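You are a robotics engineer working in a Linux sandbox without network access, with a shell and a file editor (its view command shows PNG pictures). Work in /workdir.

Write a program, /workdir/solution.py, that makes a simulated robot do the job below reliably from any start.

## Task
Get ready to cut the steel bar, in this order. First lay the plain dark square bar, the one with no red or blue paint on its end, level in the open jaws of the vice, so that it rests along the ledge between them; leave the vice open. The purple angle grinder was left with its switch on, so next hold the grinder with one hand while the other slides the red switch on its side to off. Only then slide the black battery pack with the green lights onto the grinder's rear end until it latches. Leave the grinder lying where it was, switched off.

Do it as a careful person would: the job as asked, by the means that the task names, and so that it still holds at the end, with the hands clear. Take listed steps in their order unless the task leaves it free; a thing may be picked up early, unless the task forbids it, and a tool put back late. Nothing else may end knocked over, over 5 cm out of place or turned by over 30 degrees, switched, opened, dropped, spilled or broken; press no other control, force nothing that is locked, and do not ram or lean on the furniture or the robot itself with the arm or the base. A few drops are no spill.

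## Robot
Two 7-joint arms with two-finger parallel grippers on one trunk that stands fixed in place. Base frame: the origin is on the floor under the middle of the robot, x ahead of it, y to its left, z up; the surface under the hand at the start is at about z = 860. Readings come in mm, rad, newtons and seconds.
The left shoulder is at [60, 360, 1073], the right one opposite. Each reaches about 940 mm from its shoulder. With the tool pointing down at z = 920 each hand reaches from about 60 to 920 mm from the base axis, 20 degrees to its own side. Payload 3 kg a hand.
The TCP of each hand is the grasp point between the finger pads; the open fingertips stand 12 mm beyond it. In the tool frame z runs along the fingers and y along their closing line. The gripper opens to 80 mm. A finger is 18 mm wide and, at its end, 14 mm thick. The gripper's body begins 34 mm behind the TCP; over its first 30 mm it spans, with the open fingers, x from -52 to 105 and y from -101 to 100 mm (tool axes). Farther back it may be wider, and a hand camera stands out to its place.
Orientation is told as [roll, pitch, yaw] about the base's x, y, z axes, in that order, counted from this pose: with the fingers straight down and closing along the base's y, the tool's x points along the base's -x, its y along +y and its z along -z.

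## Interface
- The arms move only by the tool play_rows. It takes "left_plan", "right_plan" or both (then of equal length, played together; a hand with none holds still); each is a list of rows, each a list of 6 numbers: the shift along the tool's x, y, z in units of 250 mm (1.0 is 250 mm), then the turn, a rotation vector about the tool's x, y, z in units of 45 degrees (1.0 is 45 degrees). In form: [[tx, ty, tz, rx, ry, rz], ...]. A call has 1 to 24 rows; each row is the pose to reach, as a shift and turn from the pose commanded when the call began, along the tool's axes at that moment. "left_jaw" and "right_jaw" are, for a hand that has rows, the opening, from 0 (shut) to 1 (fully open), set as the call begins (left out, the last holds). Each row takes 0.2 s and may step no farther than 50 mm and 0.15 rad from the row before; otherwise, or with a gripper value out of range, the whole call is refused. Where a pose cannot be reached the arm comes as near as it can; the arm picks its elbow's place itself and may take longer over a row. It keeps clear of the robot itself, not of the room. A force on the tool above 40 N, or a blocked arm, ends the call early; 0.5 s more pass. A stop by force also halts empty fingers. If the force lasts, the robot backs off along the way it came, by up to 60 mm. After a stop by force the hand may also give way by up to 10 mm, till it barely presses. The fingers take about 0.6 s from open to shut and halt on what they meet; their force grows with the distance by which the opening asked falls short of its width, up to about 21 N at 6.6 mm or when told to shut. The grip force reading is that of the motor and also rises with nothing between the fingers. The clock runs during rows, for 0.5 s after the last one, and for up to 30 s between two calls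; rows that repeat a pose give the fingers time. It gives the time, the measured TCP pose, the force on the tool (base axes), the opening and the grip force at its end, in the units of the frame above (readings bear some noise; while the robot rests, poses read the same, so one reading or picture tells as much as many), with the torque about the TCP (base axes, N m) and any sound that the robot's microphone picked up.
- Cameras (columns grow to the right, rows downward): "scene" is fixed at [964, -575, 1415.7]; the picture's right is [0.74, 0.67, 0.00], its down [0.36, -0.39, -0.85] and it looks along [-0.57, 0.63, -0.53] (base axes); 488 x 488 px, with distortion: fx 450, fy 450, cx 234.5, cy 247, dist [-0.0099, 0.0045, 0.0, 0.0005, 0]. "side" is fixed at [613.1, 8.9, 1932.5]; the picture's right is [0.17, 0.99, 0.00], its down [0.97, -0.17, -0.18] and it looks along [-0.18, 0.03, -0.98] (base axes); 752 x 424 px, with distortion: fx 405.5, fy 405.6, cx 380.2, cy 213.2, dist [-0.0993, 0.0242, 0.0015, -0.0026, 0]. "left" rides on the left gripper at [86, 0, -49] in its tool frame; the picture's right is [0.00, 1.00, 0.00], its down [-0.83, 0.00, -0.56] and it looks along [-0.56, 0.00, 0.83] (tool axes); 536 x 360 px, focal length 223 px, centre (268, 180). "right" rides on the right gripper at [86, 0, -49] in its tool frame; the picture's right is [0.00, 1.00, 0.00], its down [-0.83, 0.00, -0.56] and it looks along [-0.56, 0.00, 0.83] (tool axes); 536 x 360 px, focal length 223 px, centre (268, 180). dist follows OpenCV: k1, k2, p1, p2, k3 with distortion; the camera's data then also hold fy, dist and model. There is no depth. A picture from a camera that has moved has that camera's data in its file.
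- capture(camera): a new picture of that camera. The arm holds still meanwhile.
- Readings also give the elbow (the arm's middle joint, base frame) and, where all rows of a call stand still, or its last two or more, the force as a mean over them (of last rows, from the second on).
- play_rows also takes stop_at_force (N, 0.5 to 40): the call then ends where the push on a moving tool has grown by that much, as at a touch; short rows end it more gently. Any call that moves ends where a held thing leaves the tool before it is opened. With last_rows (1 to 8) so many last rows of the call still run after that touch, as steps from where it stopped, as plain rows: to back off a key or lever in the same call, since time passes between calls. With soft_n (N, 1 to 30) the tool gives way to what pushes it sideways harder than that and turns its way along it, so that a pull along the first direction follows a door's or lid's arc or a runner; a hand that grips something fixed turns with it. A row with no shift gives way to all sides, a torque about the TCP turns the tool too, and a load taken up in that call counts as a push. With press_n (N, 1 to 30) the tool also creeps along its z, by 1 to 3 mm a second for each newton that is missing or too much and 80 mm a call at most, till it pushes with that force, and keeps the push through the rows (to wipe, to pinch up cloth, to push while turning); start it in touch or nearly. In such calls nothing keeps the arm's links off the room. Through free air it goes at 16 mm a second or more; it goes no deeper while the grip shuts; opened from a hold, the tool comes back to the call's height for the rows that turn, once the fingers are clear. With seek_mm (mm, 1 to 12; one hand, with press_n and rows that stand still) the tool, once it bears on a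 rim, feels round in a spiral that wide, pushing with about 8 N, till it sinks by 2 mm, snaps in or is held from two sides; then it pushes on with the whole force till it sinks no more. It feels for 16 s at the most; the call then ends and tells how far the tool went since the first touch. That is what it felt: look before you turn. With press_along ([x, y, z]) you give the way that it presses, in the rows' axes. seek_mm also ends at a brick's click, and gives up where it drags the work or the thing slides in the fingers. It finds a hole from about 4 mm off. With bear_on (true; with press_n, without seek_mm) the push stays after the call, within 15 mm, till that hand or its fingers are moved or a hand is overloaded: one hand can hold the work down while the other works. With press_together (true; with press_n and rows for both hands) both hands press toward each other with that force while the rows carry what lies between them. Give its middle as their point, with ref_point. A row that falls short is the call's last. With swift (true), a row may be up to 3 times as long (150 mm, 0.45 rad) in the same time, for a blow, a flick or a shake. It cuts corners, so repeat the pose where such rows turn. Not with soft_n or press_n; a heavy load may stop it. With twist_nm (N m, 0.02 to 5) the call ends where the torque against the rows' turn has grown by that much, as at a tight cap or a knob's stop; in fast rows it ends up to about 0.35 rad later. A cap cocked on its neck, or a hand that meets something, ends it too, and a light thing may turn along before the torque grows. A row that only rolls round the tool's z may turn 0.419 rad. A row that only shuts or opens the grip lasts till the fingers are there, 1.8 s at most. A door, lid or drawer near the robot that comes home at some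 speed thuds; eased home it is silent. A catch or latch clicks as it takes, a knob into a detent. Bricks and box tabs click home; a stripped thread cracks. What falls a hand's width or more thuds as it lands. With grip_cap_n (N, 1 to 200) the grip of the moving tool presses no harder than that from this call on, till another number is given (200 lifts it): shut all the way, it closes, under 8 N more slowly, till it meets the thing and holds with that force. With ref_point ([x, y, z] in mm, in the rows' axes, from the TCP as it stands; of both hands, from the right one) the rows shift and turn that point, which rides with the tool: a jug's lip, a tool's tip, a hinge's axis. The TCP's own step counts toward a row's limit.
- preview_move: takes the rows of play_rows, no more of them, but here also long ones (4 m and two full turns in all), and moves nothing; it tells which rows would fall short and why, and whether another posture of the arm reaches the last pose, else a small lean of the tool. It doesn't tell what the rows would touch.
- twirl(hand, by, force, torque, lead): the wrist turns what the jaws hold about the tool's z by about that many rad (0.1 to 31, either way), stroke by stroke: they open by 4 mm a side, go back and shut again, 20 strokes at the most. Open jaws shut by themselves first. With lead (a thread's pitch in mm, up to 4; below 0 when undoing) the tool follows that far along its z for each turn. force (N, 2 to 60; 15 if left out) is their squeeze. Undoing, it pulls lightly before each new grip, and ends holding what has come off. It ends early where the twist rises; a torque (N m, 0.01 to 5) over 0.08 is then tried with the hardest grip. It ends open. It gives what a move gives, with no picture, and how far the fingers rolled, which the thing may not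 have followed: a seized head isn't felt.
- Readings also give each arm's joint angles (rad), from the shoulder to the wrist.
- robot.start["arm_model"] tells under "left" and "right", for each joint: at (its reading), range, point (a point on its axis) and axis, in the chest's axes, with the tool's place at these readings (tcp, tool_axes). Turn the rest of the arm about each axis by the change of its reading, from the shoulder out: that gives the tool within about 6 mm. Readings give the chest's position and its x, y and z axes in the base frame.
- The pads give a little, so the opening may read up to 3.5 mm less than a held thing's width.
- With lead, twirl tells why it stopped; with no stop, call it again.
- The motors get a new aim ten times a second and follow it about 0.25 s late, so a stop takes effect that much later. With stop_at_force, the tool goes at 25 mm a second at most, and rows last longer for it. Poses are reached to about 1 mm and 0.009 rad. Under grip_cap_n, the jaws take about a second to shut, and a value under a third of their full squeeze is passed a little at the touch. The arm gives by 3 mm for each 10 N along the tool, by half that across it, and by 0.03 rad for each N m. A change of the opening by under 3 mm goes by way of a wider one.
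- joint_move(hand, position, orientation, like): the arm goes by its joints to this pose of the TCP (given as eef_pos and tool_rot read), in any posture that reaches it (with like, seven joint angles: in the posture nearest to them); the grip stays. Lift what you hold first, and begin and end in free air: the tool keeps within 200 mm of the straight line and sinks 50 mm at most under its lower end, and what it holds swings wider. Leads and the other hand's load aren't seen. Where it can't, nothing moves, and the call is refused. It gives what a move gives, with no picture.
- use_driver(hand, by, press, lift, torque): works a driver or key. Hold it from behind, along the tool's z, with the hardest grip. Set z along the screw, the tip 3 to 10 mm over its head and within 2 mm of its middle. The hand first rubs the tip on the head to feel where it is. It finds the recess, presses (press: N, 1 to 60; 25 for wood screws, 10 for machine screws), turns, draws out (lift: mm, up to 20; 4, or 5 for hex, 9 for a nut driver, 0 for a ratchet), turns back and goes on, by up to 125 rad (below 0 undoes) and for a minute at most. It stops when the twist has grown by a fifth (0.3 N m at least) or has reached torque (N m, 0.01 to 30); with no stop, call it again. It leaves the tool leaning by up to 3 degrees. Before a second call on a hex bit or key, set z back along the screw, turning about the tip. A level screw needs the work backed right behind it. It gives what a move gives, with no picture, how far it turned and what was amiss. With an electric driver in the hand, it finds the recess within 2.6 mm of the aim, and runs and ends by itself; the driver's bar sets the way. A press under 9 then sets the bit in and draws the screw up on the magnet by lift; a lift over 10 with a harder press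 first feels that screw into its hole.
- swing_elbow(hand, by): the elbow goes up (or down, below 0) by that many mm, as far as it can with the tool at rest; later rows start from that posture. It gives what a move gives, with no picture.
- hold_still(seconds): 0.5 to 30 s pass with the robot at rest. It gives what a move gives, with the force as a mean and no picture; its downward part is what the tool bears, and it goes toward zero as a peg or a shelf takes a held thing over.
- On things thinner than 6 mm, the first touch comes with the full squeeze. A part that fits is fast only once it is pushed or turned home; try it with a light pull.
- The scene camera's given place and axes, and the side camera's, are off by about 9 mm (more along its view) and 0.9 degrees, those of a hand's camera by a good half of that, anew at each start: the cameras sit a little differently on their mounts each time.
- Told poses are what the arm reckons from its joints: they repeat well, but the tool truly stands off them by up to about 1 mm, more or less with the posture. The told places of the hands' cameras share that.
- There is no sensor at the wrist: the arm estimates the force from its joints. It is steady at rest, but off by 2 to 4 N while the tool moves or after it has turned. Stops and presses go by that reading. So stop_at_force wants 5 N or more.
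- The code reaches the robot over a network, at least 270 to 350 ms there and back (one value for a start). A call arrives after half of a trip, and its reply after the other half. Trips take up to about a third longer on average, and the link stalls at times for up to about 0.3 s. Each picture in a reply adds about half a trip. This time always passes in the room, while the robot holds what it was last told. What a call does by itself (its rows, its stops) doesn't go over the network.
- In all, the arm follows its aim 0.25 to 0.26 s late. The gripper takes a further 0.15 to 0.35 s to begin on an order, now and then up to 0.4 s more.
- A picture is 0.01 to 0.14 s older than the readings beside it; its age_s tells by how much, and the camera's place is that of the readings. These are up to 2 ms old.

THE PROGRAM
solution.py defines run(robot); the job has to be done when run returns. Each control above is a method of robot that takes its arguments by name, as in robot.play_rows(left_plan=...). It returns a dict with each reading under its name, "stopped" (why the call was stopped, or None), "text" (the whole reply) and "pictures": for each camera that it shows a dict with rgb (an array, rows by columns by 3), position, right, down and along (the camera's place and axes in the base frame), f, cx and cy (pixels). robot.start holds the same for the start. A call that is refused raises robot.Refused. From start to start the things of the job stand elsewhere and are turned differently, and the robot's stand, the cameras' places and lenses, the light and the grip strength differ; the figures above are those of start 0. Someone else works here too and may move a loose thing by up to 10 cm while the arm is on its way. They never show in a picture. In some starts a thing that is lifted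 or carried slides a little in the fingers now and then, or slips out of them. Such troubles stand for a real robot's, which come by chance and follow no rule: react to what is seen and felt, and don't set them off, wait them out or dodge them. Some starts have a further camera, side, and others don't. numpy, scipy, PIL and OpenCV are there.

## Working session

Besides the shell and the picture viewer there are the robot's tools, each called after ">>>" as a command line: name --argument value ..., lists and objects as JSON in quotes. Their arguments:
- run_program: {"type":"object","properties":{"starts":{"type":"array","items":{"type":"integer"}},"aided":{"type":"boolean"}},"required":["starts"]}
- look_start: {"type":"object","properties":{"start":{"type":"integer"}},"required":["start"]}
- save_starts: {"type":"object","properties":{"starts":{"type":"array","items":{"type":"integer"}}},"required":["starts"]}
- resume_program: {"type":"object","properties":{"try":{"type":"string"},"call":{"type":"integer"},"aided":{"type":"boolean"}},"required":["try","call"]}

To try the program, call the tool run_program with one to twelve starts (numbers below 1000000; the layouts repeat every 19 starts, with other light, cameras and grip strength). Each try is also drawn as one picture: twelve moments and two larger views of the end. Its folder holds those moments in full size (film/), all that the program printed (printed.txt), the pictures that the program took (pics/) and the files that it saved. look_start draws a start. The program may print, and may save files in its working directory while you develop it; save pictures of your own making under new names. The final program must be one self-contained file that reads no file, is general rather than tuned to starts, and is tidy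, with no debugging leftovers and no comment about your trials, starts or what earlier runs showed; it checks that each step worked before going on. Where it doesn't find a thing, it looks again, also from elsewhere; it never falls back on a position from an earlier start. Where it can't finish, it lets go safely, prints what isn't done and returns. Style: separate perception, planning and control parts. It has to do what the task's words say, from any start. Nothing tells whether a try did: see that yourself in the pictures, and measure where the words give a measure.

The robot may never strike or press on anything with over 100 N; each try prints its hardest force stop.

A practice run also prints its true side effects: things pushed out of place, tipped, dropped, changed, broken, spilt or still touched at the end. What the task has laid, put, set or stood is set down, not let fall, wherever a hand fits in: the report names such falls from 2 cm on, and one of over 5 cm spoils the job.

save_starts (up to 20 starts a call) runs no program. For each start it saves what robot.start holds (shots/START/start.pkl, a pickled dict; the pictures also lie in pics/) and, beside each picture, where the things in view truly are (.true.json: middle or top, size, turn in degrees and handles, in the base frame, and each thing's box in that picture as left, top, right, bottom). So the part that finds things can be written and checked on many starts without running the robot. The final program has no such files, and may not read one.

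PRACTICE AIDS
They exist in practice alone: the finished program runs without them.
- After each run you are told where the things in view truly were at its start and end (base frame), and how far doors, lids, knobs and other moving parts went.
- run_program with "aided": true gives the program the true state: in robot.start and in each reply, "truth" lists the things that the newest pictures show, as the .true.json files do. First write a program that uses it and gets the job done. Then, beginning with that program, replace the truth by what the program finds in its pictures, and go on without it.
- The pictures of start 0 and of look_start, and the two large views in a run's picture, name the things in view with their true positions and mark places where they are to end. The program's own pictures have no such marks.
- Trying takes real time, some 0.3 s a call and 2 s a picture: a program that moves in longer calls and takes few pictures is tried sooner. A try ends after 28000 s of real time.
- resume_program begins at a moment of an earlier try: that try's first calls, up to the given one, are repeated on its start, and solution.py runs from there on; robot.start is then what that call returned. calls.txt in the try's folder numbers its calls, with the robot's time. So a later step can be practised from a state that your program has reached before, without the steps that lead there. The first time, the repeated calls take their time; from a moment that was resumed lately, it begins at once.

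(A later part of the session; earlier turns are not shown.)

```bash
cd /workdir; cat p/40_arm.py p/45_plan.py
```

```text
# ----------------------------------------------------------------------------------------------
# Planning
# ----------------------------------------------------------------------------------------------

class Arm:
    """Kinematics of one arm, for many postures at once. Joint angles are in rad."""

    REST = np.array([0, 0, 0, 1.9, 0, 1.4, -0.8])
    PULL = np.array([0.1, 0.05, 0.15, 0, 0.05, 0, 0])
    ROLLS = (-3.0, -0.8, 1.4)
    LINK_RADIUS = 70
    HAND = [(0, -45, -15, 30), (0, 45, -15, 30), (0, -70, -80, 55), (0, 0, -80, 50), (0, 70, -80, 55),
            (88, 0, -65, 30), (0, 0, -150, 55), (0, 0, -220, 55)]

    def __init__(self, start, side):
        model = start["arm_model"][side]
        chest = frame(start["chest position"], rigid(start["chest axes"]))
        self.side, self.zero = side, np.array(model["at"])
        self.low, self.high = np.array(model["range"]).T
        self.points = apply(chest, model["point"])
        self.axes = unit(np.array(model["axis"]) @ chest[:3, :3].T)
        self.tool = chest @ frame(model["tcp"], rigid(model["tool_axes"]))
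        self.skews = np.array([np.cross(np.eye(3), axis) for axis in self.axes])
        shoulders = [apply(chest, arm["point"][0]) for name, arm in start["arm_model"].items() if name != side]
        self.other_base = np.array([(*shoulders[0] - (0, 0, drop), self.LINK_RADIUS) for drop in (0, 100, 200)])

    def forward(self, postures):
        """The tool's poses, and the points and axes of the joints."""
        angles = (np.atleast_2d(postures) - self.zero)[..., None, None]
        motion = np.tile(np.eye(4), (len(angles), 1, 1))
        points, axes = [], []
        for j, skew in enumerate(self.skews):
            rotation = motion[:, :3, :3]
            points.append(rotation @ self.points[j] + motion[:, :3, 3])
            axes.append(rotation @ self.axes[j])
            swing = np.sin(angles[:, j]) * skew + (1 - np.cos(angles[:, j])) * (skew @ skew)
            motion[:, :3, :3] = rotation + rotation @ swing
            motion[:, :3, 3] = points[-1] - motion[:, :3, :3] @ self.points[j]
        return motion @ self.tool, np.stack(points, 1), np.stack(axes, 1)

    def follow(self, poses, postures, rounds):
        """Postures for the poses near the given ones, and the ease of each: 0 to 1, or -1."""
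        middle, half = (self.low + self.high) / 2, (self.high - self.low) / 2
        for k in range(rounds):
            now, points, axes = self.forward(postures)
            spin = Rotation.from_matrix(poses[:, :3, :3] @ now[:, :3, :3].transpose(0, 2, 1))
            error = np.c_[(poses - now)[:, :3, 3] / 300, spin.as_rotvec()]
            rates = np.concatenate([np.cross(axes, now[:, None, :3, 3] - points) / 300, axes], 2)
            jacobian = rates.transpose(0, 2, 1)
            wish = (self.REST - postures) * self.PULL - 0.6 * ((postures - middle) / half) ** 7
            wish *= k < rounds - 6
            left = error[..., None] - jacobian @ wish[..., None]
            step = (rates @ np.linalg.solve(jacobian @ rates + 2e-3 * np.eye(6), left))[..., 0] + wish
            step *= np.minimum(1, 0.4 / (abs(step).max(1, keepdims=True) + 1e-9))
            postures = np.clip(postures + step, self.low + 0.02, self.high - 0.02)
        margin = np.minimum(postures - self.low, self.high - postures).min(1)
        ease = np.minimum(np.minimum(margin / 0.5, (postures[:, 3] - 0.6) / 0.4), 1)
        reached = (np.linalg.norm(error, axis=1) < 0.003) & (ease > 0.15)
        reached &= ball_gap(self.balls(postures)[1], self.other_base) > 80
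        return postures, np.where(reached, ease, -1.0)

    def solve(self, chains):
        """For each chain of poses: the postures that lead through it most easily, and their ease."""
        count, chains = len(chains), np.repeat(chains, len(self.ROLLS), 0)
        postures = np.tile(self.REST, (len(chains), 1))
        postures[:, 6] = np.resize(self.ROLLS, len(chains))
        steps, ease = [], 1
        for poses in chains.transpose(1, 0, 2, 3):
            postures, ease_here = self.follow(poses, postures, rounds=16 if steps else 40)
            steps.append(postures)
            ease = np.minimum(ease, ease_here)
        merit = ease - 0.01 * abs(postures - self.REST).sum(1)
        best = merit.reshape(count, -1).argmax(1) + len(self.ROLLS) * np.arange(count)
        return np.stack(steps, 1)[best], ease[best]

    def legs(self, start, goal):
        """The ends of legs on the joints' straight way, on each of which the tool goes nearly straight."""
        places = self.forward(np.linspace(start, goal, 9))[0][:, :3, 3]
        stray = np.linalg.norm(places - np.linspace(places[0], places[-1], 9), axis=1).max()
        if stray < 140 and places[:, 2].min() > places[[0, -1], 2].min() - 35:
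            return [goal]
        return self.legs(start, (start + goal) / 2) + self.legs((start + goal) / 2, goal)

    def balls(self, postures, load=()):
        """Balls (x, y, z, radius) that cover the links, and such as cover the hand and its load."""
        tools, points, _ = self.forward(postures)
        joints = np.concatenate([points[:, :1] - (0, 0, 300), points[:, [0, 2, 3, 4]]], 1)
        links = np.concatenate(np.linspace(joints[:, :-1], joints[:, 1:], 6), 1)
        hand = np.array([*self.HAND, *[(*point, 8) for point in load]], float)
        centres = hand[:, :3] @ tools[:, :3, :3].transpose(0, 2, 1) + tools[:, None, :3, 3]
        return np.insert(links, 3, self.LINK_RADIUS, 2), np.insert(centres, 3, hand[:, 3], 2)


def back(tool, distance):
    return tool @ shift(z=-distance)


def steep(tool):
    return tool[2, 2] < -0.4


def upright(pose):
    return pose[2, 2] > 0.97


def hand_at(tool, opening):
    return [Thing(PALM, tool), Thing(fingers(round(opening)), tool)]


def ball_gap(firsts, seconds):
    """The least distance between two sets of balls, for each of many postures."""
    return np.min([(np.linalg.norm((firsts - ball)[..., :3], axis=-1) - (firsts + ball)[..., 3]).min(-1)
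                   for ball in np.split(seconds, seconds.shape[-2], -2)], 0)


def sight(target, yaw, lean, distance):
    """The tool's pose at which its camera looks at the target, leaning so much from straight down."""
    slant = np.degrees(np.arccos(CAMERA[2, 2]))
    aim = turn("zy", yaw, slant - lean) @ DOWN @ frame(rotation=CAMERA[:3, :3])
    return frame(target) @ aim @ shift(z=-distance) @ inverse(CAMERA)


def cheapest(options, surcharge):
    """Of the options, which are (cost, ...), the cheapest once the surcharge is added, or None."""
    best, lowest = None, np.inf
    for option in sorted(options, key=lambda option: option[0]):
        if option[0] >= lowest:
            break
        total = option[0] + surcharge(*option[1:])
        if total < lowest:
            best, lowest = option[1:], total
    return best


def tightness(room, wanted=15, needed=6):
    """The surcharge for having this much room."""
    return np.inf if room < needed else 1.5 * max(0, wanted - room) / (wanted - needed)


Grasp = namedtuple("Grasp", "tool width opening")


def bar_grasps(offsets=(64, 52, 76, 40)):
    """Grasps near an end of the bar, as the fingers have to stay outside the jaws; with their costs."""
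    for end, offset, tilt, flip in product((0, 180), offsets, (0, 10, -10, 20, -20), (0, 180)):
        dip = FINGER_REACH * np.cos(np.radians(tilt)) + FINGER_WIDTH / 2 * abs(np.sin(np.radians(tilt)))
        tool = turn("z", end) @ shift(offset, 0, dip + 1 - BAR_WIDTH / 2) @ turn("yz", tilt, flip) @ DOWN
        yield abs(offset - 64) / 25 + abs(tilt) / 22 + flip / 900, Grasp(tool, BAR_WIDTH, 36)


def pack_grasps():
    """Grasps across the top of the pack, as deep as the palm allows, that leave its plate and its tab free."""
    for lean, flip in [*product((0, 15, -15, 30, 45, 55), [0]), *product((0, -15, -30), [180])]:
        tool = shift(-3, 0, 22) @ turn("yz", -lean, 180 + flip) @ DOWN
        while gap([Thing(PALM, tool)], [Thing(PACK, np.eye(4))]) < 4:
            tool = above(tool, 1)
        yield abs(lean) / 60 + flip / 200, Grasp(tool, PACK_SIZE[1], FULL_OPENING)


def edge_grasps():
    """Grasps by which a fallen pack is moved or turned onto its next face, clear of its tab."""
    aims = [(45, 30), (55, 30), (65, 30), (135, 30), (90, 30), (90, 12), (45, 22), (135, 22)]
    for axis, (rank, (slant, depth)), way, flip in product("xy", enumerate(aims), (1, -1), (0, 180)):
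        aim = shift(z=28 * np.cos(np.radians(slant)) * (axis == "y")) @ turn(axis, way * slant) @ DOWN
        tool = aim @ shift(z=PACK.bottom(inverse(aim)) + depth) @ turn("z", flip + 90 * (axis == "x"))
        width = PACK_SIZE["xy".index(axis)]
        yield rank / 8, Grasp(tool, width, min(width + 16, FULL_OPENING))


def pack_pinches():
    """Shallow grasps, clear of the tab, by which a pack is dragged out from between taller things."""
    for axis, slant in [*product("x", (90, -90, 180)), *product("y", (90, -90, 0, 180))]:
        face, width = turn(axis, slant) @ turn("z", 90 * (axis == "x")), PACK_SIZE["xy".index(axis)]
        length, _, height = abs(PACK_SIZE @ face[:3, :3])
        for end, lean, depth, flip in product((0, 1, -1), (0, 25, -25), (12, 4), (0, 180)):
            tool = face @ shift(end * (length / 2 - 18), 0, height / 2 - depth) @ turn("yz", lean, flip) @ DOWN
            yield abs(end) + abs(lean) / 30 + 4 / depth, Grasp(tool, width, min(width + 16, FULL_OPENING))


def grinder_grasps():
    """Grasps that lean away from the switch: across the foot either way, or round the side handle."""
    for lean, flip in [*product((45, 55, 30, 15), [0]), *product((45, 55), [180])]:
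        tool = shift(FOOT_MIDDLE + 1, 0, FOOT_TOP - 9) @ turn("yz", -lean, flip) @ DOWN
        yield flip / 400, Grasp(tool, FOOT_WIDTH, FULL_OPENING)
    for lean, flip in [*product((45, 60, 72), [90]), *product((45, 55), [-90])]:
        tool = shift(FOOT_MIDDLE, lean / 4, FOOT_TOP - 6) @ turn("xz", -lean, flip) @ DOWN
        yield 0.6 - flip / 500, Grasp(tool, FOOT_DEPTH, 40)
    for out, flip in product((20, 40), (90, -90)):
        tool = shift(0, HANDLE_GRIP, AXIS_LEVEL) @ turn("yxz", 28, out, flip) @ DOWN @ shift(z=-3)
        yield 0.8, Grasp(tool, HANDLE_WIDTH, 56)


def switch_pushes():
    """Poses of the shut hand about the corner of a fingertip that works the switch."""
    corner = shift(-FINGER_WIDTH / 2, -FINGER_THICKNESS, FINGER_REACH)
    slants = ((28, 25, 12), (20, 25, 12), (36, 25, 12), (28, 25, 30), (36, 15, 12), (28, 15, 12),
              (12, 25, 12), (28, 35, 0), (20, 35, 0))
    for (rank, (out, lean, twist)), flip in product(enumerate(slants), (0, 180)):
        tool = turn("xyz", out, -lean, 180 + twist) @ DOWN @ inverse(corner) @ turn("z", flip)
        yield rank / 40 + flip / 400, tool


class Planner:
    """Chooses hands, grasps and ways that are within reach and clear of things."""

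    HOVER, NEAR, INNER_BENCH = 145, 60, 100
    HEADROOM, BACK_WALL = 125, 130
    CARRY, OPEN_SPACE = {"pack": 153, "bar": 190}, {"pack": 30, "bar": 65}
    SWITCH_WAY = ((RIDGE + 7, -60, 160), (RIDGE + 7, -44, AXIS_LEVEL + 2),
                  (RIDGE + 7, SWITCH_SIDE, AXIS_LEVEL + 2), (RIDGE - 14, SWITCH_SIDE, AXIS_LEVEL + 2))
    SURVEY = ((600, 400, 70, 10), (560, 130, 45, 35), (600, 330, 0, 35), (430, 330, 0, 0),
              (450, 40, -60, 0), (700, 200, -80, 10), (520, 300, -100, 40), (720, 380, -170, 0),
              (500, 200, -175, 35))

    def __init__(self, scene, start):
        self.scene, self.arms = scene, {side: Arm(start, side) for side in SIDES}
        self.failures = []

    def blame(self, side, tool):
        """The surcharge for a grasp like those that have failed."""
        return sum(blame for failed_side, failed, blame in self.failures
                   if failed_side == side and max(difference(failed, tool)) < 20)

    @staticmethod
    def blindness(tool):
        """The surcharge for a grasp from which the camera sees the thing only from the side."""
        return 0 if looks_down(tool @ CAMERA) else 0.7

    @staticmethod
    def parking(side):
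        return shift(330, SIDES[side] * 620, 1250) @ DOWN

    def survey(self, side):
        sign = SIDES[side]
        return [sight((x, sign * y, self.scene.bench), sign * yaw, lean, 410) for x, y, yaw, lean in self.SURVEY]

    def views(self, place):
        """The nearer hand, and poses from which it sees the place from several sides."""
        side = "left" if place[1] > 0 else "right"
        poses = np.array([sight((*place[:2], self.scene.bench), yaw, lean, 370)
                          for yaw in range(0, 360, 72) for lean in (15, 35)])
        ease = self.arms[side].solve(poses[:, None])[1].reshape(-1, 2)
        return side, [poses[2 * k + pair.argmax()] for k, pair in enumerate(ease) if pair.max() > 0]

    def carried(self, name, pose):
        return SHAPES[name].resting(pose, self.scene.bench + self.CARRY[name])

    def hover(self, tool, distance=HOVER):
        """The tool drawn back, and raised if need be until the whole hand is above the things."""
        tool = back(tool, distance)
        low = min(apply(pose, shape.rim)[:, 2].min() for shape, pose in hand_at(tool, FULL_OPENING))
        return above(tool, max(0, self.scene.bench + self.HEADROOM + 10 - low))

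    def stations(self, name, pose, tool):
        """The tool's poses round a thing that it grasps: at a distance, on it, and lifting it."""
        lifted = pose if name == "grinder" else self.carried(name, pose)
        return [self.hover(pose @ tool), pose @ tool, lifted @ tool]

    def room(self, tools, opening, things):
        """The hand's least distance from the things, and its palm's from the bench."""
        low = min(apply(tool, PALM.rim)[:, 2].min() for tool in tools) - self.scene.bench
        return min(low, gap([part for tool in tools for part in hand_at(tool, opening)], things))

    def room_to_grasp(self, name, pose, grasp):
        tool = pose @ grasp.tool
        near = back(tool, self.NEAR)
        tools = [tool, *line(tool, near, 30, 1), *line(near, self.hover(tool), 45, 1)]
        if gap([Thing(PALM, grasp.tool)], [Thing(SHAPES[name], np.eye(4))]) < 2:
            return 0
        return self.room(tools, grasp.opening, self.scene.things(name))

    def asides(self, name, pose, dragged):
        """Shifts along the bench that may come before a lift or stand for it, the best first.

        The shortest is the best, but a standing or dragged pack is brought in from the bench's edge,
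        toward the middle of the other things, so that it stays on the bench if it should fall.
        """
        axes, lengths = turn("z", heading(pose))[:3, :2], (0, 30, -30, 60, -60, 100, -100) + (150, -150) * dragged
        steps = sorted(product(lengths, repeat=2), key=np.linalg.norm)
        asides = [shift(*axes @ step) for step in steps[dragged:]]
        if name != "pack" or not (dragged or upright(pose)):
            return asides
        others = self.scene.things(name)
        middle = np.mean([place for other, place in self.scene.first_seen.items() if other != name], 0)
        room = 70 if dragged else gap([Thing(PACK, pose)], others, 45)

        def cost(aside):
            outside = max(0, np.hypot(*((aside @ pose)[:3, 3] - middle)[:2]) - self.INNER_BENCH)
            return outside + 0.3 * np.linalg.norm(aside[:3, 3]) - 2 * gap([Thing(PACK, aside @ pose)], others, room)

        return sorted(asides, key=cost)

    def known_bench(self):
        """Two corners of that part of the bench which the job's things have taken up."""
        bolts = apply(self.scene.poses["vice"], [(x, y, 0) for x, y in BOLTS])
        places = np.array([*self.scene.first_seen.values(), *bolts, self.pack_goals(None)[0][:3, 3]])[:, :2]
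        return places.min(0), places.max(0)

    def in_the_open(self, name, pose):
        """Whether the thing would lie well clear of the others; a pack also has to keep off the bench's edge."""
        wanted, place = self.OPEN_SPACE[name], pose[:2, 3]
        if name == "pack" and (np.clip(place, *self.known_bench()) != place).any():
            return False
        return gap([Thing(SHAPES[name], pose)], self.scene.things(name), wanted) >= wanted

    def way_out(self, side, name, pose, grasp, dragged=False, spare=1):
        """The thing's poses on a free way up, which may first have to slide it out from under another.

        The way of a dragged thing stays on the bench and ends well clear of other things.
        A plan needs something to spare, as the thing will be gripped a little otherwise.
        """
        others, top = self.scene.things(name), self.carried(name, pose)

        def room(poses, least):
            return min(gap([Thing(SHAPES[name], pose) for pose in poses], others, least),
                       self.room([pose @ grasp.tool for pose in poses], grasp.width, others))

        start = above(pose, 2 if dragged else 5)
        needed = min(room([start], 8), 8) - 2 + spare
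        for aside in self.asides(name, pose, dragged):
            way = [start, aside @ start, aside @ (start if dragged else top)]
            if dragged and not self.in_the_open(name, way[1]):
                continue
            if (room(line(*way[:2], 10, 1), 8) >= needed and room(line(*way[1:], 12, 1), 12) >= min(needed + 3, 10)
                    and self.arms[side].solve([np.array(way) @ grasp.tool])[1][0] > 0.25 * spare):
                return way
        return None

    def bar_goals(self, tool):
        """Poses of the bar along the ledge, as central as the fingers allow."""
        end = np.sign(tool[0, 3])
        tips = apply(tool, [(x * FINGER_WIDTH / 2, 0, FINGER_REACH) for x in (-1, 1)])
        spare = max(0, JAW_END + 5 - (end * tips[:, 0]).min())
        return [self.scene.poses["vice"] @ BAR_HOME @ turn("z", yaw) @ shift(end * spare) for yaw in (0, 180)]

    def pack_goals(self, _tool):
        return [self.scene.poses["grinder"] @ PACK_HOME]

    def transfer(self, name, grasps, goals, needed=6):
        """The hand and the grasp with which to take the thing to one of its goals, and which that is."""
        pose, options = self.scene.poses[name], []
        moves = [(cost, grasp, k, goal) for cost, grasp in grasps for k, goal in enumerate(goals(grasp.tool))
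                 if steep(pose @ grasp.tool) and steep(goal @ grasp.tool)]
        if not moves:
            return None
        for side, arm in self.arms.items():
            fetch = arm.solve([self.stations(name, pose, grasp.tool) for _, grasp, _, _ in moves])[1]
            place = arm.solve([self.stations(name, goal, grasp.tool)[::-1] for _, grasp, _, goal in moves])[1]
            options += [(cost - ease + self.blame(side, pose @ grasp.tool) + self.blindness(pose @ grasp.tool),
                         side, grasp, k, goal)
                        for (cost, grasp, k, goal), ease in zip(moves, np.minimum(fetch, place)) if ease > 0]

        def surcharge(side, grasp, _k, goal):
            cost = tightness(self.room_to_grasp(name, pose, grasp), needed=needed)
            if cost == np.inf or self.room_to_grasp(name, goal, grasp) < 2:
                return np.inf
            return cost if self.way_out(side, name, pose, grasp) else np.inf

        best = cheapest(options, surcharge)
        return best and best[:3]

    def handy(self, pack, grasps):
        """Whether the pack would be free at this pose, and easy to take by one of the grasps."""
        if gap([Thing(PACK, pack)], self.scene.things("pack")) < 10:
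            return False
        chains = [self.stations("pack", pack, grasp.tool) for grasp in grasps
                  if steep(pack @ grasp.tool) and self.room_to_grasp("pack", pack, grasp) > 12]
        return bool(chains) and any(arm.solve(chains)[1].max() > 0.4 for arm in self.arms.values())

    def open_places(self, count):
        """The places on the known part of the bench that are farthest from things."""
        places = np.array(list(product(*np.linspace(*self.known_bench(), 9).T)))
        rims = np.vstack([apply(pose, shape.rim)[:, :2] for shape, pose in self.scene.things("pack")])
        room = np.linalg.norm(places[:, None] - rims, axis=2).min(1)
        strain = abs(np.hypot(*places.T) - 600)
        return places[np.argsort(0.3 * strain - np.minimum(room, 160))[:count]]

    def righting(self):
        """The hand, grasp and goal that stand the pack up in the open, or lay it where that can be done next."""
        pose = self.scene.poses["pack"]
        places = [] if upright(pose) else [pose[:2, 3]]
        places += [self.scene.first_seen["pack"][:2], *self.open_places(4)]
        free = [(cost, grasp) for cost, grasp in edge_grasps()
                if steep(pose @ grasp.tool) and self.room_to_grasp("pack", pose, grasp) > 2]
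        upward = [grasp for cost, grasp in edge_grasps() if cost == 0 and steep(grasp.tool)]
        faces = [(np.eye(4), [next(pack_grasps())[1]])]
        faces += [(turn(axis, angle), upward) for axis in "xy" for angle in (90, -90)]
        for face, sequels in faces:
            grasps = [(cost, grasp) for cost, grasp in free if steep(face @ grasp.tool)]
            for place in places if grasps else ():
                goals = [shift(*place) @ PACK.resting(turn("z", yaw) @ face, self.scene.bench)
                         for yaw in range(0, 360, 45)]
                goals = [goal for goal in goals if self.handy(goal, sequels)]
                if plan := self.transfer("pack", grasps, lambda _tool: goals, needed=2):
                    return *plan[:2], goals[plan[2]]
        return None

    def dragging(self, name, grasps):
        """The hand and the grasp with which to drag the thing into the open."""
        pose, options = self.scene.poses[name], []
        grasps = [(cost, grasp) for cost, grasp in grasps if steep(pose @ grasp.tool)]
        for side, arm in self.arms.items() if grasps else ():
            eases = arm.solve([self.stations(name, pose, grasp.tool)[:2] for _, grasp in grasps])[1]
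            options += [(cost / 3 - ease + self.blame(side, pose @ grasp.tool), side, grasp)
                        for (cost, grasp), ease in zip(grasps, eases) if ease > 0]

        def surcharge(side, grasp):
            cost = tightness(self.room_to_grasp(name, pose, grasp), needed=2)
            return cost if cost < np.inf and self.way_out(side, name, pose, grasp, dragged=True) else np.inf

        return cheapest(options, surcharge)

    def switch_way(self, push):
        return [self.scene.poses["grinder"] @ shift(*corner) @ push for corner in self.SWITCH_WAY]

    def switching(self):
        """The hand that holds the grinder, its grasp, and how the other hand pushes the switch."""
        grinder, holds, pushes = self.scene.poses["grinder"], list(grinder_grasps()), list(switch_pushes())
        options = []
        for side, other in (tuple(SIDES), tuple(SIDES)[::-1]):
            held = self.arms[side].solve([self.stations("grinder", grinder, grasp.tool) for _, grasp in holds])
            pushed = self.arms[other].solve([self.switch_way(push) for _, push in pushes])
            for (hold, postures, ease), (push, path, push_ease) in product(zip(holds, *held), zip(pushes, *pushed)):
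                if min(ease, push_ease) > 0:
                    blame = self.blame(side, grinder @ hold[1].tool) + self.blame(other, grinder @ push[1])
                    cost = hold[0] + push[0] - (ease + push_ease) / 2 + blame
                    options.append((cost, side, hold[1], push[1], other, postures[1], path))

        def surcharge(side, grasp, push, other, posture, path):
            links, hand = self.arms[side].balls(posture)
            other_links, other_hand = self.arms[other].balls(path)
            apart = min(ball_gap(np.hstack([links, hand]), other_links).min(), ball_gap(links, other_hand).min())
            if apart < 10:
                return np.inf
            way = self.switch_way(push)
            tools = [way[0], *line(way[0], way[1], 45, 1), way[-1]]
            holder = hand_at(grinder @ grasp.tool, grasp.opening)
            room = min(self.room(tools, 0, [*holder, *self.scene.things("grinder")]),
                       self.room_to_grasp("grinder", grinder, grasp))
            return tightness(room, 25) + tightness(apart, 60, 10)

        best = cheapest(options, surcharge)
        return best and best[:3]

    def route(self, side, start, goal, load, other_posture):
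        """The postures on a way to the goal that keeps hand and load clear of things and the other arm."""
        arm, middle = self.arms[side], (start + goal) / 2
        other = next(self.arms[name] for name in SIDES if name != side)
        detours = middle + np.random.default_rng(0).normal(0, np.linspace([0.03] * 7, 0.45, 200))
        vias = np.vstack([middle, np.clip(detours, arm.low + 0.3, arm.high - 0.3)])
        paths = np.vstack([np.linspace(start, vias, 12), np.linspace(vias, goal, 12)])
        links, hand = arm.balls(paths.reshape(-1, 7), load)
        room = np.min([(hand[..., 2] - hand[..., 3]).min(1) - self.scene.bench - self.HEADROOM,
                       (hand[..., 0] - hand[..., 3]).min(1) - self.BACK_WALL,
                       ball_gap(np.hstack([links, hand]), np.hstack(other.balls(other_posture))) - 50], 0)
        room = room.reshape(paths.shape[:2])
        enough = min(room[0, 0] - 5, room[-1, 0] - 5, 0)
        best = np.argmax(np.minimum(room.min(0), enough) - 5 * np.linalg.norm(vias - middle, axis=1))
        return arm.legs(start, vias[best]) + arm.legs(vias[best], goal) if best else arm.legs(start, goal)
```

```bash
cd /workdir; cat p/50_hand.py p/60_job.py
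```

```text
# ----------------------------------------------------------------------------------------------
# Control
# ----------------------------------------------------------------------------------------------

Load = namedtuple("Load", "name grasp spot")


class Hand:
    """Moves one arm and its gripper, and keeps their latest readings."""

    MAX_ROWS, SHIFT_UNIT, TURN_UNIT = 24, 250, np.pi / 4

    def __init__(self, robot, side):
        self.robot, self.side, self.eye = robot, side, Eye()
        self.pose, self.load, self.heard, self.squeezing = None, None, "", False
        self.read(robot.start)

    def read(self, reply):
        """Takes in a reply, and tells whether its call ran to the end."""
        position, angles, self.posture, self.opening, self.squeeze, self.force = (
            np.array(reply[f"{self.side}_{key}"])
            for key in ("eef_pos", "tool_rot", "joint angles", "grip_width", "grip_force", "contact_force"))
        self.last_pose = self.pose
        self.pose = frame(position, Rotation.from_euler("xyz", angles).as_matrix()) @ DOWN
        self.heard += reply.get("heard") or ""
        if self.load and not self.holds(self.load.grasp):
            raise Slip(f"the {self.load.name} slipped out of the fingers")
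        return not reply["stopped"]

    def spans(self, width):
        return abs(self.opening - width) < 3.5

    def holds(self, grasp):
        return self.spans(grasp.width) and self.squeeze > 3

    def look(self):
        picture = self.robot.capture(camera=self.side)["pictures"][self.side]
        return self.eye.take(picture, self.pose, float(self.opening))

    @property
    def load_pose(self):
        return self.pose @ inverse(self.load.grasp.tool)

    def carried(self):
        """The thing in the hand, as a list of one or none."""
        return [Thing(SHAPES[self.load.name], self.load_pose)] if self.load else []

    def body(self):
        return hand_at(self.pose, float(self.opening)) + self.carried()

    def swing(self, pose, posture):
        """Goes through free air, by the joints."""
        angles = Rotation.from_matrix((pose @ DOWN)[:3, :3]).as_euler("xyz")
        try:
            reply = self.robot.joint_move(hand=self.side, position=pose[:3, 3].tolist(),
                                          orientation=angles.tolist(), like=posture.tolist())
        except self.robot.Refused:
            raise NoWay(f"the {self.side} arm finds no way") from None
        if not self.read(reply):
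            raise Retry(f"the {self.side} arm was stopped on its way")

    def play(self, rows, **options):
        return self.read(self.robot.play_rows(**{f"{self.side}_plan": rows}, **options))

    def glide(self, *poses, step=25, guard=None):
        """Goes along straight lines, ending early at the guard's force; tells whether it arrived."""
        path = [pose for ends in zip((self.pose, *poses), poses) for pose in line(*ends, step, 4)]
        options = {"stop_at_force": guard} if guard else {}
        for first in range(0, len(path), self.MAX_ROWS):
            moves = inverse(self.pose) @ np.array(path[first:first + self.MAX_ROWS])
            spins = Rotation.from_matrix(moves[:, :3, :3]).as_rotvec()
            if not self.play(np.c_[moves[:, :3, 3] / self.SHIFT_UNIT, spins / self.TURN_UNIT].tolist(), **options):
                return False
        return difference(self.pose, poses[-1])[0] < 5

    def move(self, *poses, step=25, guard=None):
        """A glide that has to arrive."""
        if not self.glide(*poses, step=step, guard=guard):
            raise Retry(f"the {self.side} hand did not get through")

    def settle(self, pose):
        """Takes out the small error that a longer move has left."""
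        for _ in range(2):
            if max(difference(self.pose, pose)) > 0.4:
                self.glide(pose, pose)

    def set_jaw(self, opening):
        """Opens or shuts the fingers; a stop by force halts them, so they are then told again."""
        for _ in range(3):
            if self.play([[0] * 6] * 3, **{f"{self.side}_jaw": opening / FULL_OPENING}):
                break
        self.squeezing = self.opening > opening + 5


# ----------------------------------------------------------------------------------------------
# The job
# ----------------------------------------------------------------------------------------------

class Job:
    """The steps of the job. Each one checks its result, and raises Retry if it has not worked."""

    ATTEMPTS = 12

    def __init__(self, robot):
        self.scene = Scene()
        self.planner = Planner(self.scene, robot.start)
        self.hands = {side: Hand(robot, side) for side in SIDES}
        self.trying, self.dropped = [], set()

    # Getting about

    def other(self, hand):
        return next(other for other in self.hands.values() if other is not hand)

    def go(self, hand, *poses):
        """Takes the hand to the first pose, in a posture that leads on through the others, or at least the next."""
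        arm = self.planner.arms[hand.side]
        postures, ease = arm.solve([poses])
        if ease[0] < 0:
            postures, ease = arm.solve([poses[:2]])
        if ease[0] < 0:
            raise NoWay(f"the {hand.side} arm does not reach")
        load = [point for shape, pose in hand.carried()
                for point in apply(inverse(hand.pose) @ pose, shape.rim[::len(shape.rim) // 30])]
        *vias, goal = self.planner.route(hand.side, hand.posture, postures[0, 0], load, self.other(hand).posture)
        for via in vias:
            hand.swing(arm.forward(via)[0][0], via)
        hand.swing(poses[0], goal)

    def park(self, hand):
        if difference(hand.pose, self.planner.parking(hand.side))[0] > 20:
            self.go(hand, self.planner.parking(hand.side))

    def use(self, side):
        """That side's hand, once the other one is out of its way."""
        self.park(self.other(self.hands[side]))
        return self.hands[side]

    def rise(self, hand):
        """Backs the hand away from the things on the bench."""
        if difference(hand.pose, self.planner.hover(hand.pose, 0))[0] > 5:
            near = back(hand.pose, self.planner.NEAR)
            hand.glide(near, self.planner.hover(near, 0), step=15)

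    # Finding things

    def survey(self):
        """Looks over the bench with both cameras, calibrates them, and finds the things."""
        shots, points = [], []
        for side in SIDES:
            hand = self.use(side)
            for shot in self.tour(hand, self.planner.survey(side)):
                hand.eye.learn(shot)
                shots.append(shot)
            points.append(hand.eye.calibrate(shots[-1].focal))
        self.scene.map_bench(shots, np.vstack(points))

    def tour(self, hand, poses):
        """Shots from those of the poses that the hand gets to."""
        for pose in poses:
            try:
                self.go(hand, pose)
            except Retry:
                continue
            yield hand.look()

    def circle(self, place):
        """Shots of a place from all round."""
        side, poses = self.planner.views(place)
        yield from self.tour(self.use(side), poses)

    def find(self, name):
        """Makes sure that the thing's place is known: looks round where it last was, then everywhere."""
        if name in self.scene.poses:
            return
        place = self.scene.last_seen[name][:3, 3] if name in self.scene.last_seen else None
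        shots = [] if place is None else list(self.circle(place))
        if not (shots and self.scene.locate(name, shots, place)):
            for side in SIDES:
                shots += self.tour(self.use(side), self.planner.survey(side))
            if not self.scene.locate(name, shots):
                raise GiveUp(f"the {name} is nowhere to be seen")
        found = self.scene.poses[name][:3, 3]
        if place is None or np.hypot(*(found - place)[:2]) > 80:
            self.scene.locate(name, list(self.circle(found)) or shots, found)

    def doubt(self, name, trouble):
        """Ends the attempt, so that the next one looks for the thing afresh."""
        self.scene.forget(name, self.scene.poses[name])
        raise Retry(trouble)

    def watch(self, hand, name, shot):
        """Measures the thing's pose anew, and tells whether it is about where it was."""
        before, hiding = self.scene.poses[name], hand.carried() + self.other(hand).body()
        if not self.scene.track(name, shot, hiding):
            self.doubt(name, f"the {name} is not where it was")
        distance, angle = difference(before, self.scene.poses[name])
        return distance < 10 and angle < 5

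    # Handling things

    def grip(self, hand, name, grasp):
        """Closes in on the thing, looking again on the way, and shuts the fingers on it."""
        self.trying.append((hand.side, self.scene.poses[name] @ grasp.tool))
        self.go(hand, *self.planner.stations(name, self.scene.poses[name], grasp.tool))
        if not hand.spans(grasp.opening):
            hand.set_jaw(grasp.opening)
        for distance in (self.planner.NEAR, 0):
            if not self.watch(hand, name, hand.look()):
                raise Retry(f"the {name} has moved")
            tool = self.scene.poses[name] @ grasp.tool
            if not distance:
                hand.settle(back(tool, self.planner.NEAR))
            hand.glide(back(tool, distance), step=10, guard=9)
            if difference(hand.pose, back(tool, distance))[0] > 4:
                self.doubt(name, f"something was in the way to the {name}")
        hand.set_jaw(0)
        if not hand.holds(grasp):
            hand.set_jaw(grasp.opening)
            self.doubt(name, f"the fingers missed the {name}")

    def seize(self, side, name, grasp):
        """Grips the thing as a load; gives the hand."""
        hand = self.use(side)
        self.grip(hand, name, grasp)
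        pose = self.scene.poses[name]
        self.scene.forget(name, pose)
        hand.load, hand.heard = Load(name, grasp._replace(tool=inverse(pose) @ hand.pose), pose), ""
        return hand

    def lift(self, hand, dragged=False):
        """Takes the load along its way out."""
        name, grasp, spot = hand.load
        way = self.planner.way_out(hand.side, name, spot, grasp, dragged, spare=0)
        if not way:
            raise Retry(f"there is no way out for the {name}")
        hand.load = hand.load._replace(spot=above(way[-1], spot[2, 3] - way[-1][2, 3]))
        hand.move(*[pose @ grasp.tool for pose in way], step=10)
        if -hand.force[2] > 2 * PACK_WEIGHT + 1:
            raise Retry(f"what is lifted is too heavy for the {name}")
        self.inspect_load(hand)
        if max(difference(grasp.tool, hand.load.grasp.tool)) > 10:
            self.let_down(hand)
            raise Slip(f"the {name} has slid too far in the fingers")

    def inspect_load(self, hand, shot=None):
        """Notes how a pack has slid between the fingers. A bar only swings, and levels as it is set down."""
        name, grasp, _ = hand.load
        if name == "pack":
            tool = pack_in_hand(grasp.tool, shot or hand.look(), self.scene.things())
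            if tool is not None and max(difference(tool, grasp.tool)) > 3:
                hand.load = hand.load._replace(grasp=grasp._replace(tool=tool))

    def bring(self, hand, goal):
        """Carries the load to above the goal."""
        self.go(hand, *self.planner.stations(hand.load.name, goal, hand.load.grasp.tool)[::-1])

    def lower(self, hand, goal):
        """Lowers the load until it bears on something; gives its height over the goal then."""
        tool = goal @ hand.load.grasp.tool
        height = hand.pose[2, 3] - tool[2, 3]
        if height < 16 or hand.glide(above(tool, height), above(tool, 16), step=10, guard=9):
            hand.glide(above(tool, -12), step=1.5, guard=6)
        return hand.pose[2, 3] - tool[2, 3]

    def release(self, hand):
        """Lets go of the load and backs off; gives the pose at which it was left."""
        load, pose = hand.load, hand.load_pose
        hand.load = None
        self.scene.forget(load.name, pose)
        hand.set_jaw(load.grasp.opening)
        self.rise(hand)
        return pose

    def set_down(self, hand, goal):
        """Carries the load to the goal and leaves it there."""
        self.bring(hand, goal)
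        self.inspect_load(hand)
        self.lower(hand, goal)
        self.release(hand)

    def let_down(self, hand):
        """Leaves the load on what is right below it."""
        self.lower(hand, SHAPES[hand.load.name].resting(hand.load_pose, self.scene.bench))
        self.release(hand)

    def drag(self, name, grasps):
        """Drags the thing along the bench into the open; tells whether there was a way to."""
        plan = self.planner.dragging(name, grasps)
        if plan:
            hand = self.seize(plan[0], name, plan[1])
            self.lift(hand, dragged=True)
            self.let_down(hand)
        return bool(plan)

    def put_back(self, hand):
        """Leaves the load where it is, if it is hardly lifted, or else on the spot from which it came."""
        name, grasp, spot = hand.load
        if hand.load_pose[2, 3] - spot[2, 3] < 10:
            self.let_down(hand)
        else:
            hand.glide(self.planner.carried(name, hand.load_pose) @ grasp.tool, step=10)
            self.set_down(hand, spot)

    def recover(self):
        """Sets down what is held, and takes both hands up."""
        for hand, set_down in product(self.hands.values(), (self.put_back, self.put_back, self.let_down)):
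            if hand.load and hand.holds(hand.load.grasp):
                try:
                    set_down(hand)
                except Retry as trouble:
                    print(f"While putting things back: {trouble}.")
            if hand.load and not hand.holds(hand.load.grasp):
                halfway = shift(*(hand.last_pose - hand.pose)[:3, 3] / 2)
                self.scene.forget(hand.load.name, halfway @ hand.load_pose)
                self.dropped.add(hand.load.name)
                hand.load = None
        for hand in sorted(self.hands.values(), key=lambda hand: hand.opening):
            if hand.squeezing:
                hand.set_jaw(min(hand.opening + 24, FULL_OPENING))
            self.rise(hand)

    def persist(self, step):
        for _ in range(self.ATTEMPTS):
            self.trying = []
            try:
                return step()
            except Retry as trouble:
                print(f"Trying again: {trouble}.")
                self.planner.failures += [(*attempt, trouble.blame) for attempt in self.trying[-1:]]
                self.recover()
        raise GiveUp("too many attempts went wrong")

    # The steps

    def lay_bar(self):
        """Lays the bar on the ledge, unless it lies there; one that has fallen onto it is set down anew."""
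        self.find("vice")
        self.find("bar")
        plan = self.planner.transfer("bar", bar_grasps(), self.planner.bar_goals)
        if self.scene.on_ledge(self.scene.poses["bar"]) and not (plan and "bar" in self.dropped):
            return
        if not plan and self.drag("bar", bar_grasps((0, 40, 64, 85, 100))):
            self.find("bar")
            plan = self.planner.transfer("bar", bar_grasps(), self.planner.bar_goals)
        if not plan:
            self.doubt("bar", "neither hand can take the bar to the vice")
        side, grasp, choice = plan
        hand = self.seize(side, "bar", grasp)
        self.lift(hand)
        self.bring(hand, self.planner.bar_goals(hand.load.grasp.tool)[choice])
        for _ in range(3):
            self.scene.track("vice", hand.look(), hand.carried())
            goal = self.planner.bar_goals(hand.load.grasp.tool)[choice]
            if self.lower(hand, goal) < 6:
                break
            hand.move(self.planner.carried("bar", goal) @ hand.load.grasp.tool, step=10)
        else:
            raise Retry("the bar does not go down between the jaws")
        self.release(hand)
        self.dropped.discard("bar")
        hand.set_jaw(FULL_OPENING)
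        self.scene.pick("bar", [goal], [hand.look()])
        self.find("bar")
        if not self.scene.on_ledge(self.scene.poses["bar"]):
            raise Retry("the bar does not lie along the ledge")

    def switch_off(self):
        self.find("grinder")
        plan = self.planner.switching()
        if not plan:
            self.doubt("grinder", "the hands cannot both get at the grinder")
        side, grasp, push = plan
        holder = self.use(side)
        pusher = self.other(holder)
        self.grip(holder, "grinder", grasp)
        pusher.set_jaw(0)
        self.trying.append((pusher.side, self.scene.poses["grinder"] @ push))
        self.go(pusher, *self.planner.switch_way(push))
        for depth in (0, 1.5, 3, None):
            shot = pusher.look()
            self.watch(pusher, "grinder", shot)
            place = switch_place(self.scene.poses["grinder"], shot, holder.body())
            if "click" in pusher.heard if place is None else place < (SWITCH_ON + 2 * SWITCH_OFF) / 3:
                break
            if depth is None or not holder.holds(grasp):
                raise Retry("the switch did not go to off")
            self.push_switch(pusher, push, depth)
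        self.park(pusher)
        holder.set_jaw(grasp.opening)
        self.rise(holder)

    def push_switch(self, hand, push, depth):
        over, beside, start, end = self.planner.switch_way(push)
        inward = shift(*depth * self.scene.poses["grinder"][:3, 1])
        hand.move(beside, step=10, guard=9)
        hand.settle(beside)
        hand.glide(inward @ start, step=1.5, guard=6)
        hand.glide(end @ inverse(start) @ hand.pose, step=1.5, guard=10)
        hand.glide(beside, step=5)
        hand.move(over, step=15)

    def ready_pack(self):
        """Stands up and shifts the pack, if need be, until a hand can take it to the grinder; gives that plan."""
        for _ in range(5):
            self.find("pack")
            if upright(self.scene.poses["pack"]):
                if plan := self.planner.transfer("pack", pack_grasps(), self.planner.pack_goals):
                    return plan
            if plan := self.planner.righting():
                side, grasp, goal = plan
                hand = self.seize(side, "pack", grasp)
                self.lift(hand)
                self.set_down(hand, goal)
            elif not self.drag("pack", pack_pinches()):
                self.doubt("pack", "neither hand can get at the pack")
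        raise Retry("the pack does not come to stand well")

    def fit_pack(self):
        self.find("grinder")
        plan = self.ready_pack()
        hand = self.seize(plan[0], "pack", plan[1])
        if self.scene.at_home(hand.load_pose):
            latched = self.latch(hand)
        else:
            self.lift(hand)
            latched = False
        if not (latched or any(self.offer_pack(hand) for _ in range(3))):
            raise Retry("the pack does not latch")
        pose = self.release(hand)
        if not any(map(self.scene.shows_pack_fitted, chain([hand.look()], self.circle(pose[:3, 3])))):
            raise GiveUp("the pack has latched, but is not seen on the grinder")

    def offer_pack(self, hand):
        """Takes the pack over the rails and, if the grinder is still there, tries to slide it on."""
        home, = self.planner.pack_goals(None)
        tool = hand.load.grasp.tool
        self.bring(hand, home)
        hand.move(self.planner.carried("pack", home) @ shift(-30 if tool[0, 0] > 0 else 140) @ tool)
        shot = hand.look()
        self.inspect_load(hand, shot)
        if not self.watch(hand, "grinder", shot):
            return False
        self.slide_down(hand)
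        return self.latch(hand)

    def slide_down(self, hand):
        """Feels for the opening of the rails, and slides the pack down between them as far as it goes."""
        home, = self.planner.pack_goals(None)
        entry, behind = RAIL_TOP - PACK_HOME[2, 3] - PLATE_END, 1.5
        height = entry + FOOT_TOP - RAIL_TOP + 6

        def tool(x, y, z):
            return home @ shift(x, y, z) @ hand.load.grasp.tool

        hand.glide(tool(-behind, 0, height + 25), step=15, guard=9)
        for aside in (0, 1.5, -1.5, 3, -3):
            if hand.glide(tool(-behind, aside, height), step=5, guard=9):
                hand.settle(tool(-behind, aside, height))
                if hand.glide(tool(-behind, aside, entry - 8), step=2, guard=6):
                    hand.glide(tool(0, aside, 10), step=5, guard=9)
                    hand.glide(tool(0, aside, -7), step=1.5, guard=10)
            height = hand.load_pose[2, 3] - home[2, 3]
            if height < entry - 8:
                return
            behind += 2 * (height > entry + 5)
            height += 5
            hand.glide(above(hand.pose, 5), step=2)

    def latch(self, hand):
        """Presses the pack home and tells whether it has latched; if it has not, lifts it off."""
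        pose, tool = hand.load_pose, hand.load.grasp.tool
        if "snap" not in hand.heard and self.scene.at_home(pose):
            hand.glide(pose @ shift(5) @ tool, step=1, guard=6)
            hand.glide(above(hand.pose, -7), step=1, guard=12)
        if "snap" in hand.heard or self.holds_fast(hand):
            return True
        hand.move(self.planner.carried("pack", pose) @ shift(-1.5) @ tool, step=5)
        return False

    @staticmethod
    def holds_fast(hand):
        """Tries the pack with a light pull, and sets it back if the grinder comes along."""
        seat = hand.pose
        hand.glide(above(seat, 8), step=2)
        if "snap" not in hand.heard and -hand.force[2] < PACK_WEIGHT + 5:
            return False
        hand.glide(seat, step=2)
        return True

    def finish(self):
        """Makes sure that a falling pack has not knocked the bar out of the vice, and clears the hands."""
        if "pack" in self.dropped:
            self.scene.forget("bar", self.scene.poses.get("bar", self.scene.poses["vice"]))
            self.lay_bar()
        for hand in self.hands.values():
            if hand.pose[2, 3] < self.scene.bench + 300:
                hand.glide(above(hand.pose, self.scene.bench + 350 - hand.pose[2, 3]))


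def run(robot):
    job = Job(robot)
    steps = {"the bar is not laid in the vice": job.lay_bar,
             "the grinder is not switched off": job.switch_off,
             "the battery pack is not on the grinder": job.fit_pack,
             "the hands are not drawn back": job.finish}
    try:
        job.persist(job.survey)
        for missing, step in list(steps.items()):
            job.persist(step)
            del steps[missing]
    except (GiveUp, robot.Refused) as trouble:
        print(f"Giving up: {trouble}.")
        job.recover()
    print(f"Not done: {'; '.join(steps)}." if steps else "Done.")
```

```bash
cd /workdir; ls runs | tail -50; ls runs/039_start334; cat runs/039_start334/printed.txt; cat runs/039_start334/calls.txt | wc -l; ls runs/039_start334/pics | tail -60; cat sheet.py build.sh ed.py
```

```text
032_start308
032_start309
032_start310
032_start311
032_start312
032_start313
032_start314
032_start315
033_start305
034_start311
035_start311
036_start76
036_start77
036_start82
036_start85
036_start86
036_start88
036_start92
036_start93
036_start94
036_start98
037_start316
037_start317
037_start318
037_start319
037_start320
037_start321
037_start322
037_start323
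037_start324
037_start325
037_start326
037_start327
039_start328
039_start329
039_start330
039_start331
039_start332
039_start333
039_start334
039_start338
039_start345
039_start364
039_start383
039_start402
040_start328
041_start328
042_start345
042_start364
042_start383
calls.txt
film
film.png
pics
printed.txt
solution.py
Trying again: the pack slipped out of the fingers.
Trying again: the pack slipped out of the fingers.
Done.
237
172_left.json
172_left.png
175_left.json
175_left.png
177_left.json
177_left.png
179_left.json
179_left.png
184_right.json
184_right.png
186_right.json
186_right.png
198_left.json
198_left.png
200_left.json
200_left.png
202_left.json
202_left.png
205_left.json
205_left.png
207_left.json
207_left.png
213_right.json
213_right.png
215_right.json
215_right.png
220_right.json
220_right.png
222_right.json
222_right.png
231_left.json
231_left.png
233_left.json
233_left.png
235_left.json
235_left.png
238_left.json
238_left.png
240_left.json
240_left.png
244_left.json
244_left.png
246_left.json
246_left.png
253_left.json
253_left.png
256_left.json
256_left.png
265_left.json
265_left.png
268_right.json
268_right.png
270_right.json
270_right.png
272_right.json
272_right.png
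274_right.json
274_right.png
277_right.json
277_right.png
import cv2,glob,sys,numpy as np
d,a,b=sys.argv[1],int(sys.argv[2]),int(sys.argv[3]); cols=int(sys.argv[4]) if len(sys.argv)>4 else 3
fs=[f for f in sorted(glob.glob(f'/workdir/runs/{d}/pics/*.png')) if not f.split('/')[-1].startswith('000')][a:b]
ims=[np.uint8(255*(cv2.imread(f)/255)**0.6) for f in fs]
for im,f in zip(ims,fs): cv2.putText(im,f.split('/')[-1],(5,20),0,0.6,(0,255,255),2)
ims+=[ims[0]*0]*(-len(ims)%cols)
im=np.vstack([np.hstack(ims[i:i+cols]) for i in range(0,len(ims),cols)])
if im.shape[1]>1650: im=cv2.resize(im,None,fx=1650/im.shape[1],fy=1650/im.shape[1],interpolation=cv2.INTER_AREA)
cv2.imwrite('/tmp/a.png',im)
#!/bin/bash
cd /workdir; cat p/[0-9]*.py > solution.py; [ "$1" = final ] || cat suffix.py >> solution.py; python3 -c "import solution" && wc -l solution.py
def sub(f,a,b):
    import glob
    f=glob.glob(f'/workdir/p/{f}*')[0] if f[0].isdigit() else f
    s=open(f).read(); assert s.count(a)==1,(f,a,s.count(a)); open(f,'w').write(s.replace(a,b))
def between(f,a,b,new):
    import glob
    f=glob.glob(f'/workdir/p/{f}*')[0] if f[0].isdigit() else f
    s=open(f).read(); assert s.count(a)==1,(f,a,s.count(a)); i=s.index(a); j=s.index(b,i+1) if b else len(s); open(f,'w').write(s[:i]+new+s[j:])
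```

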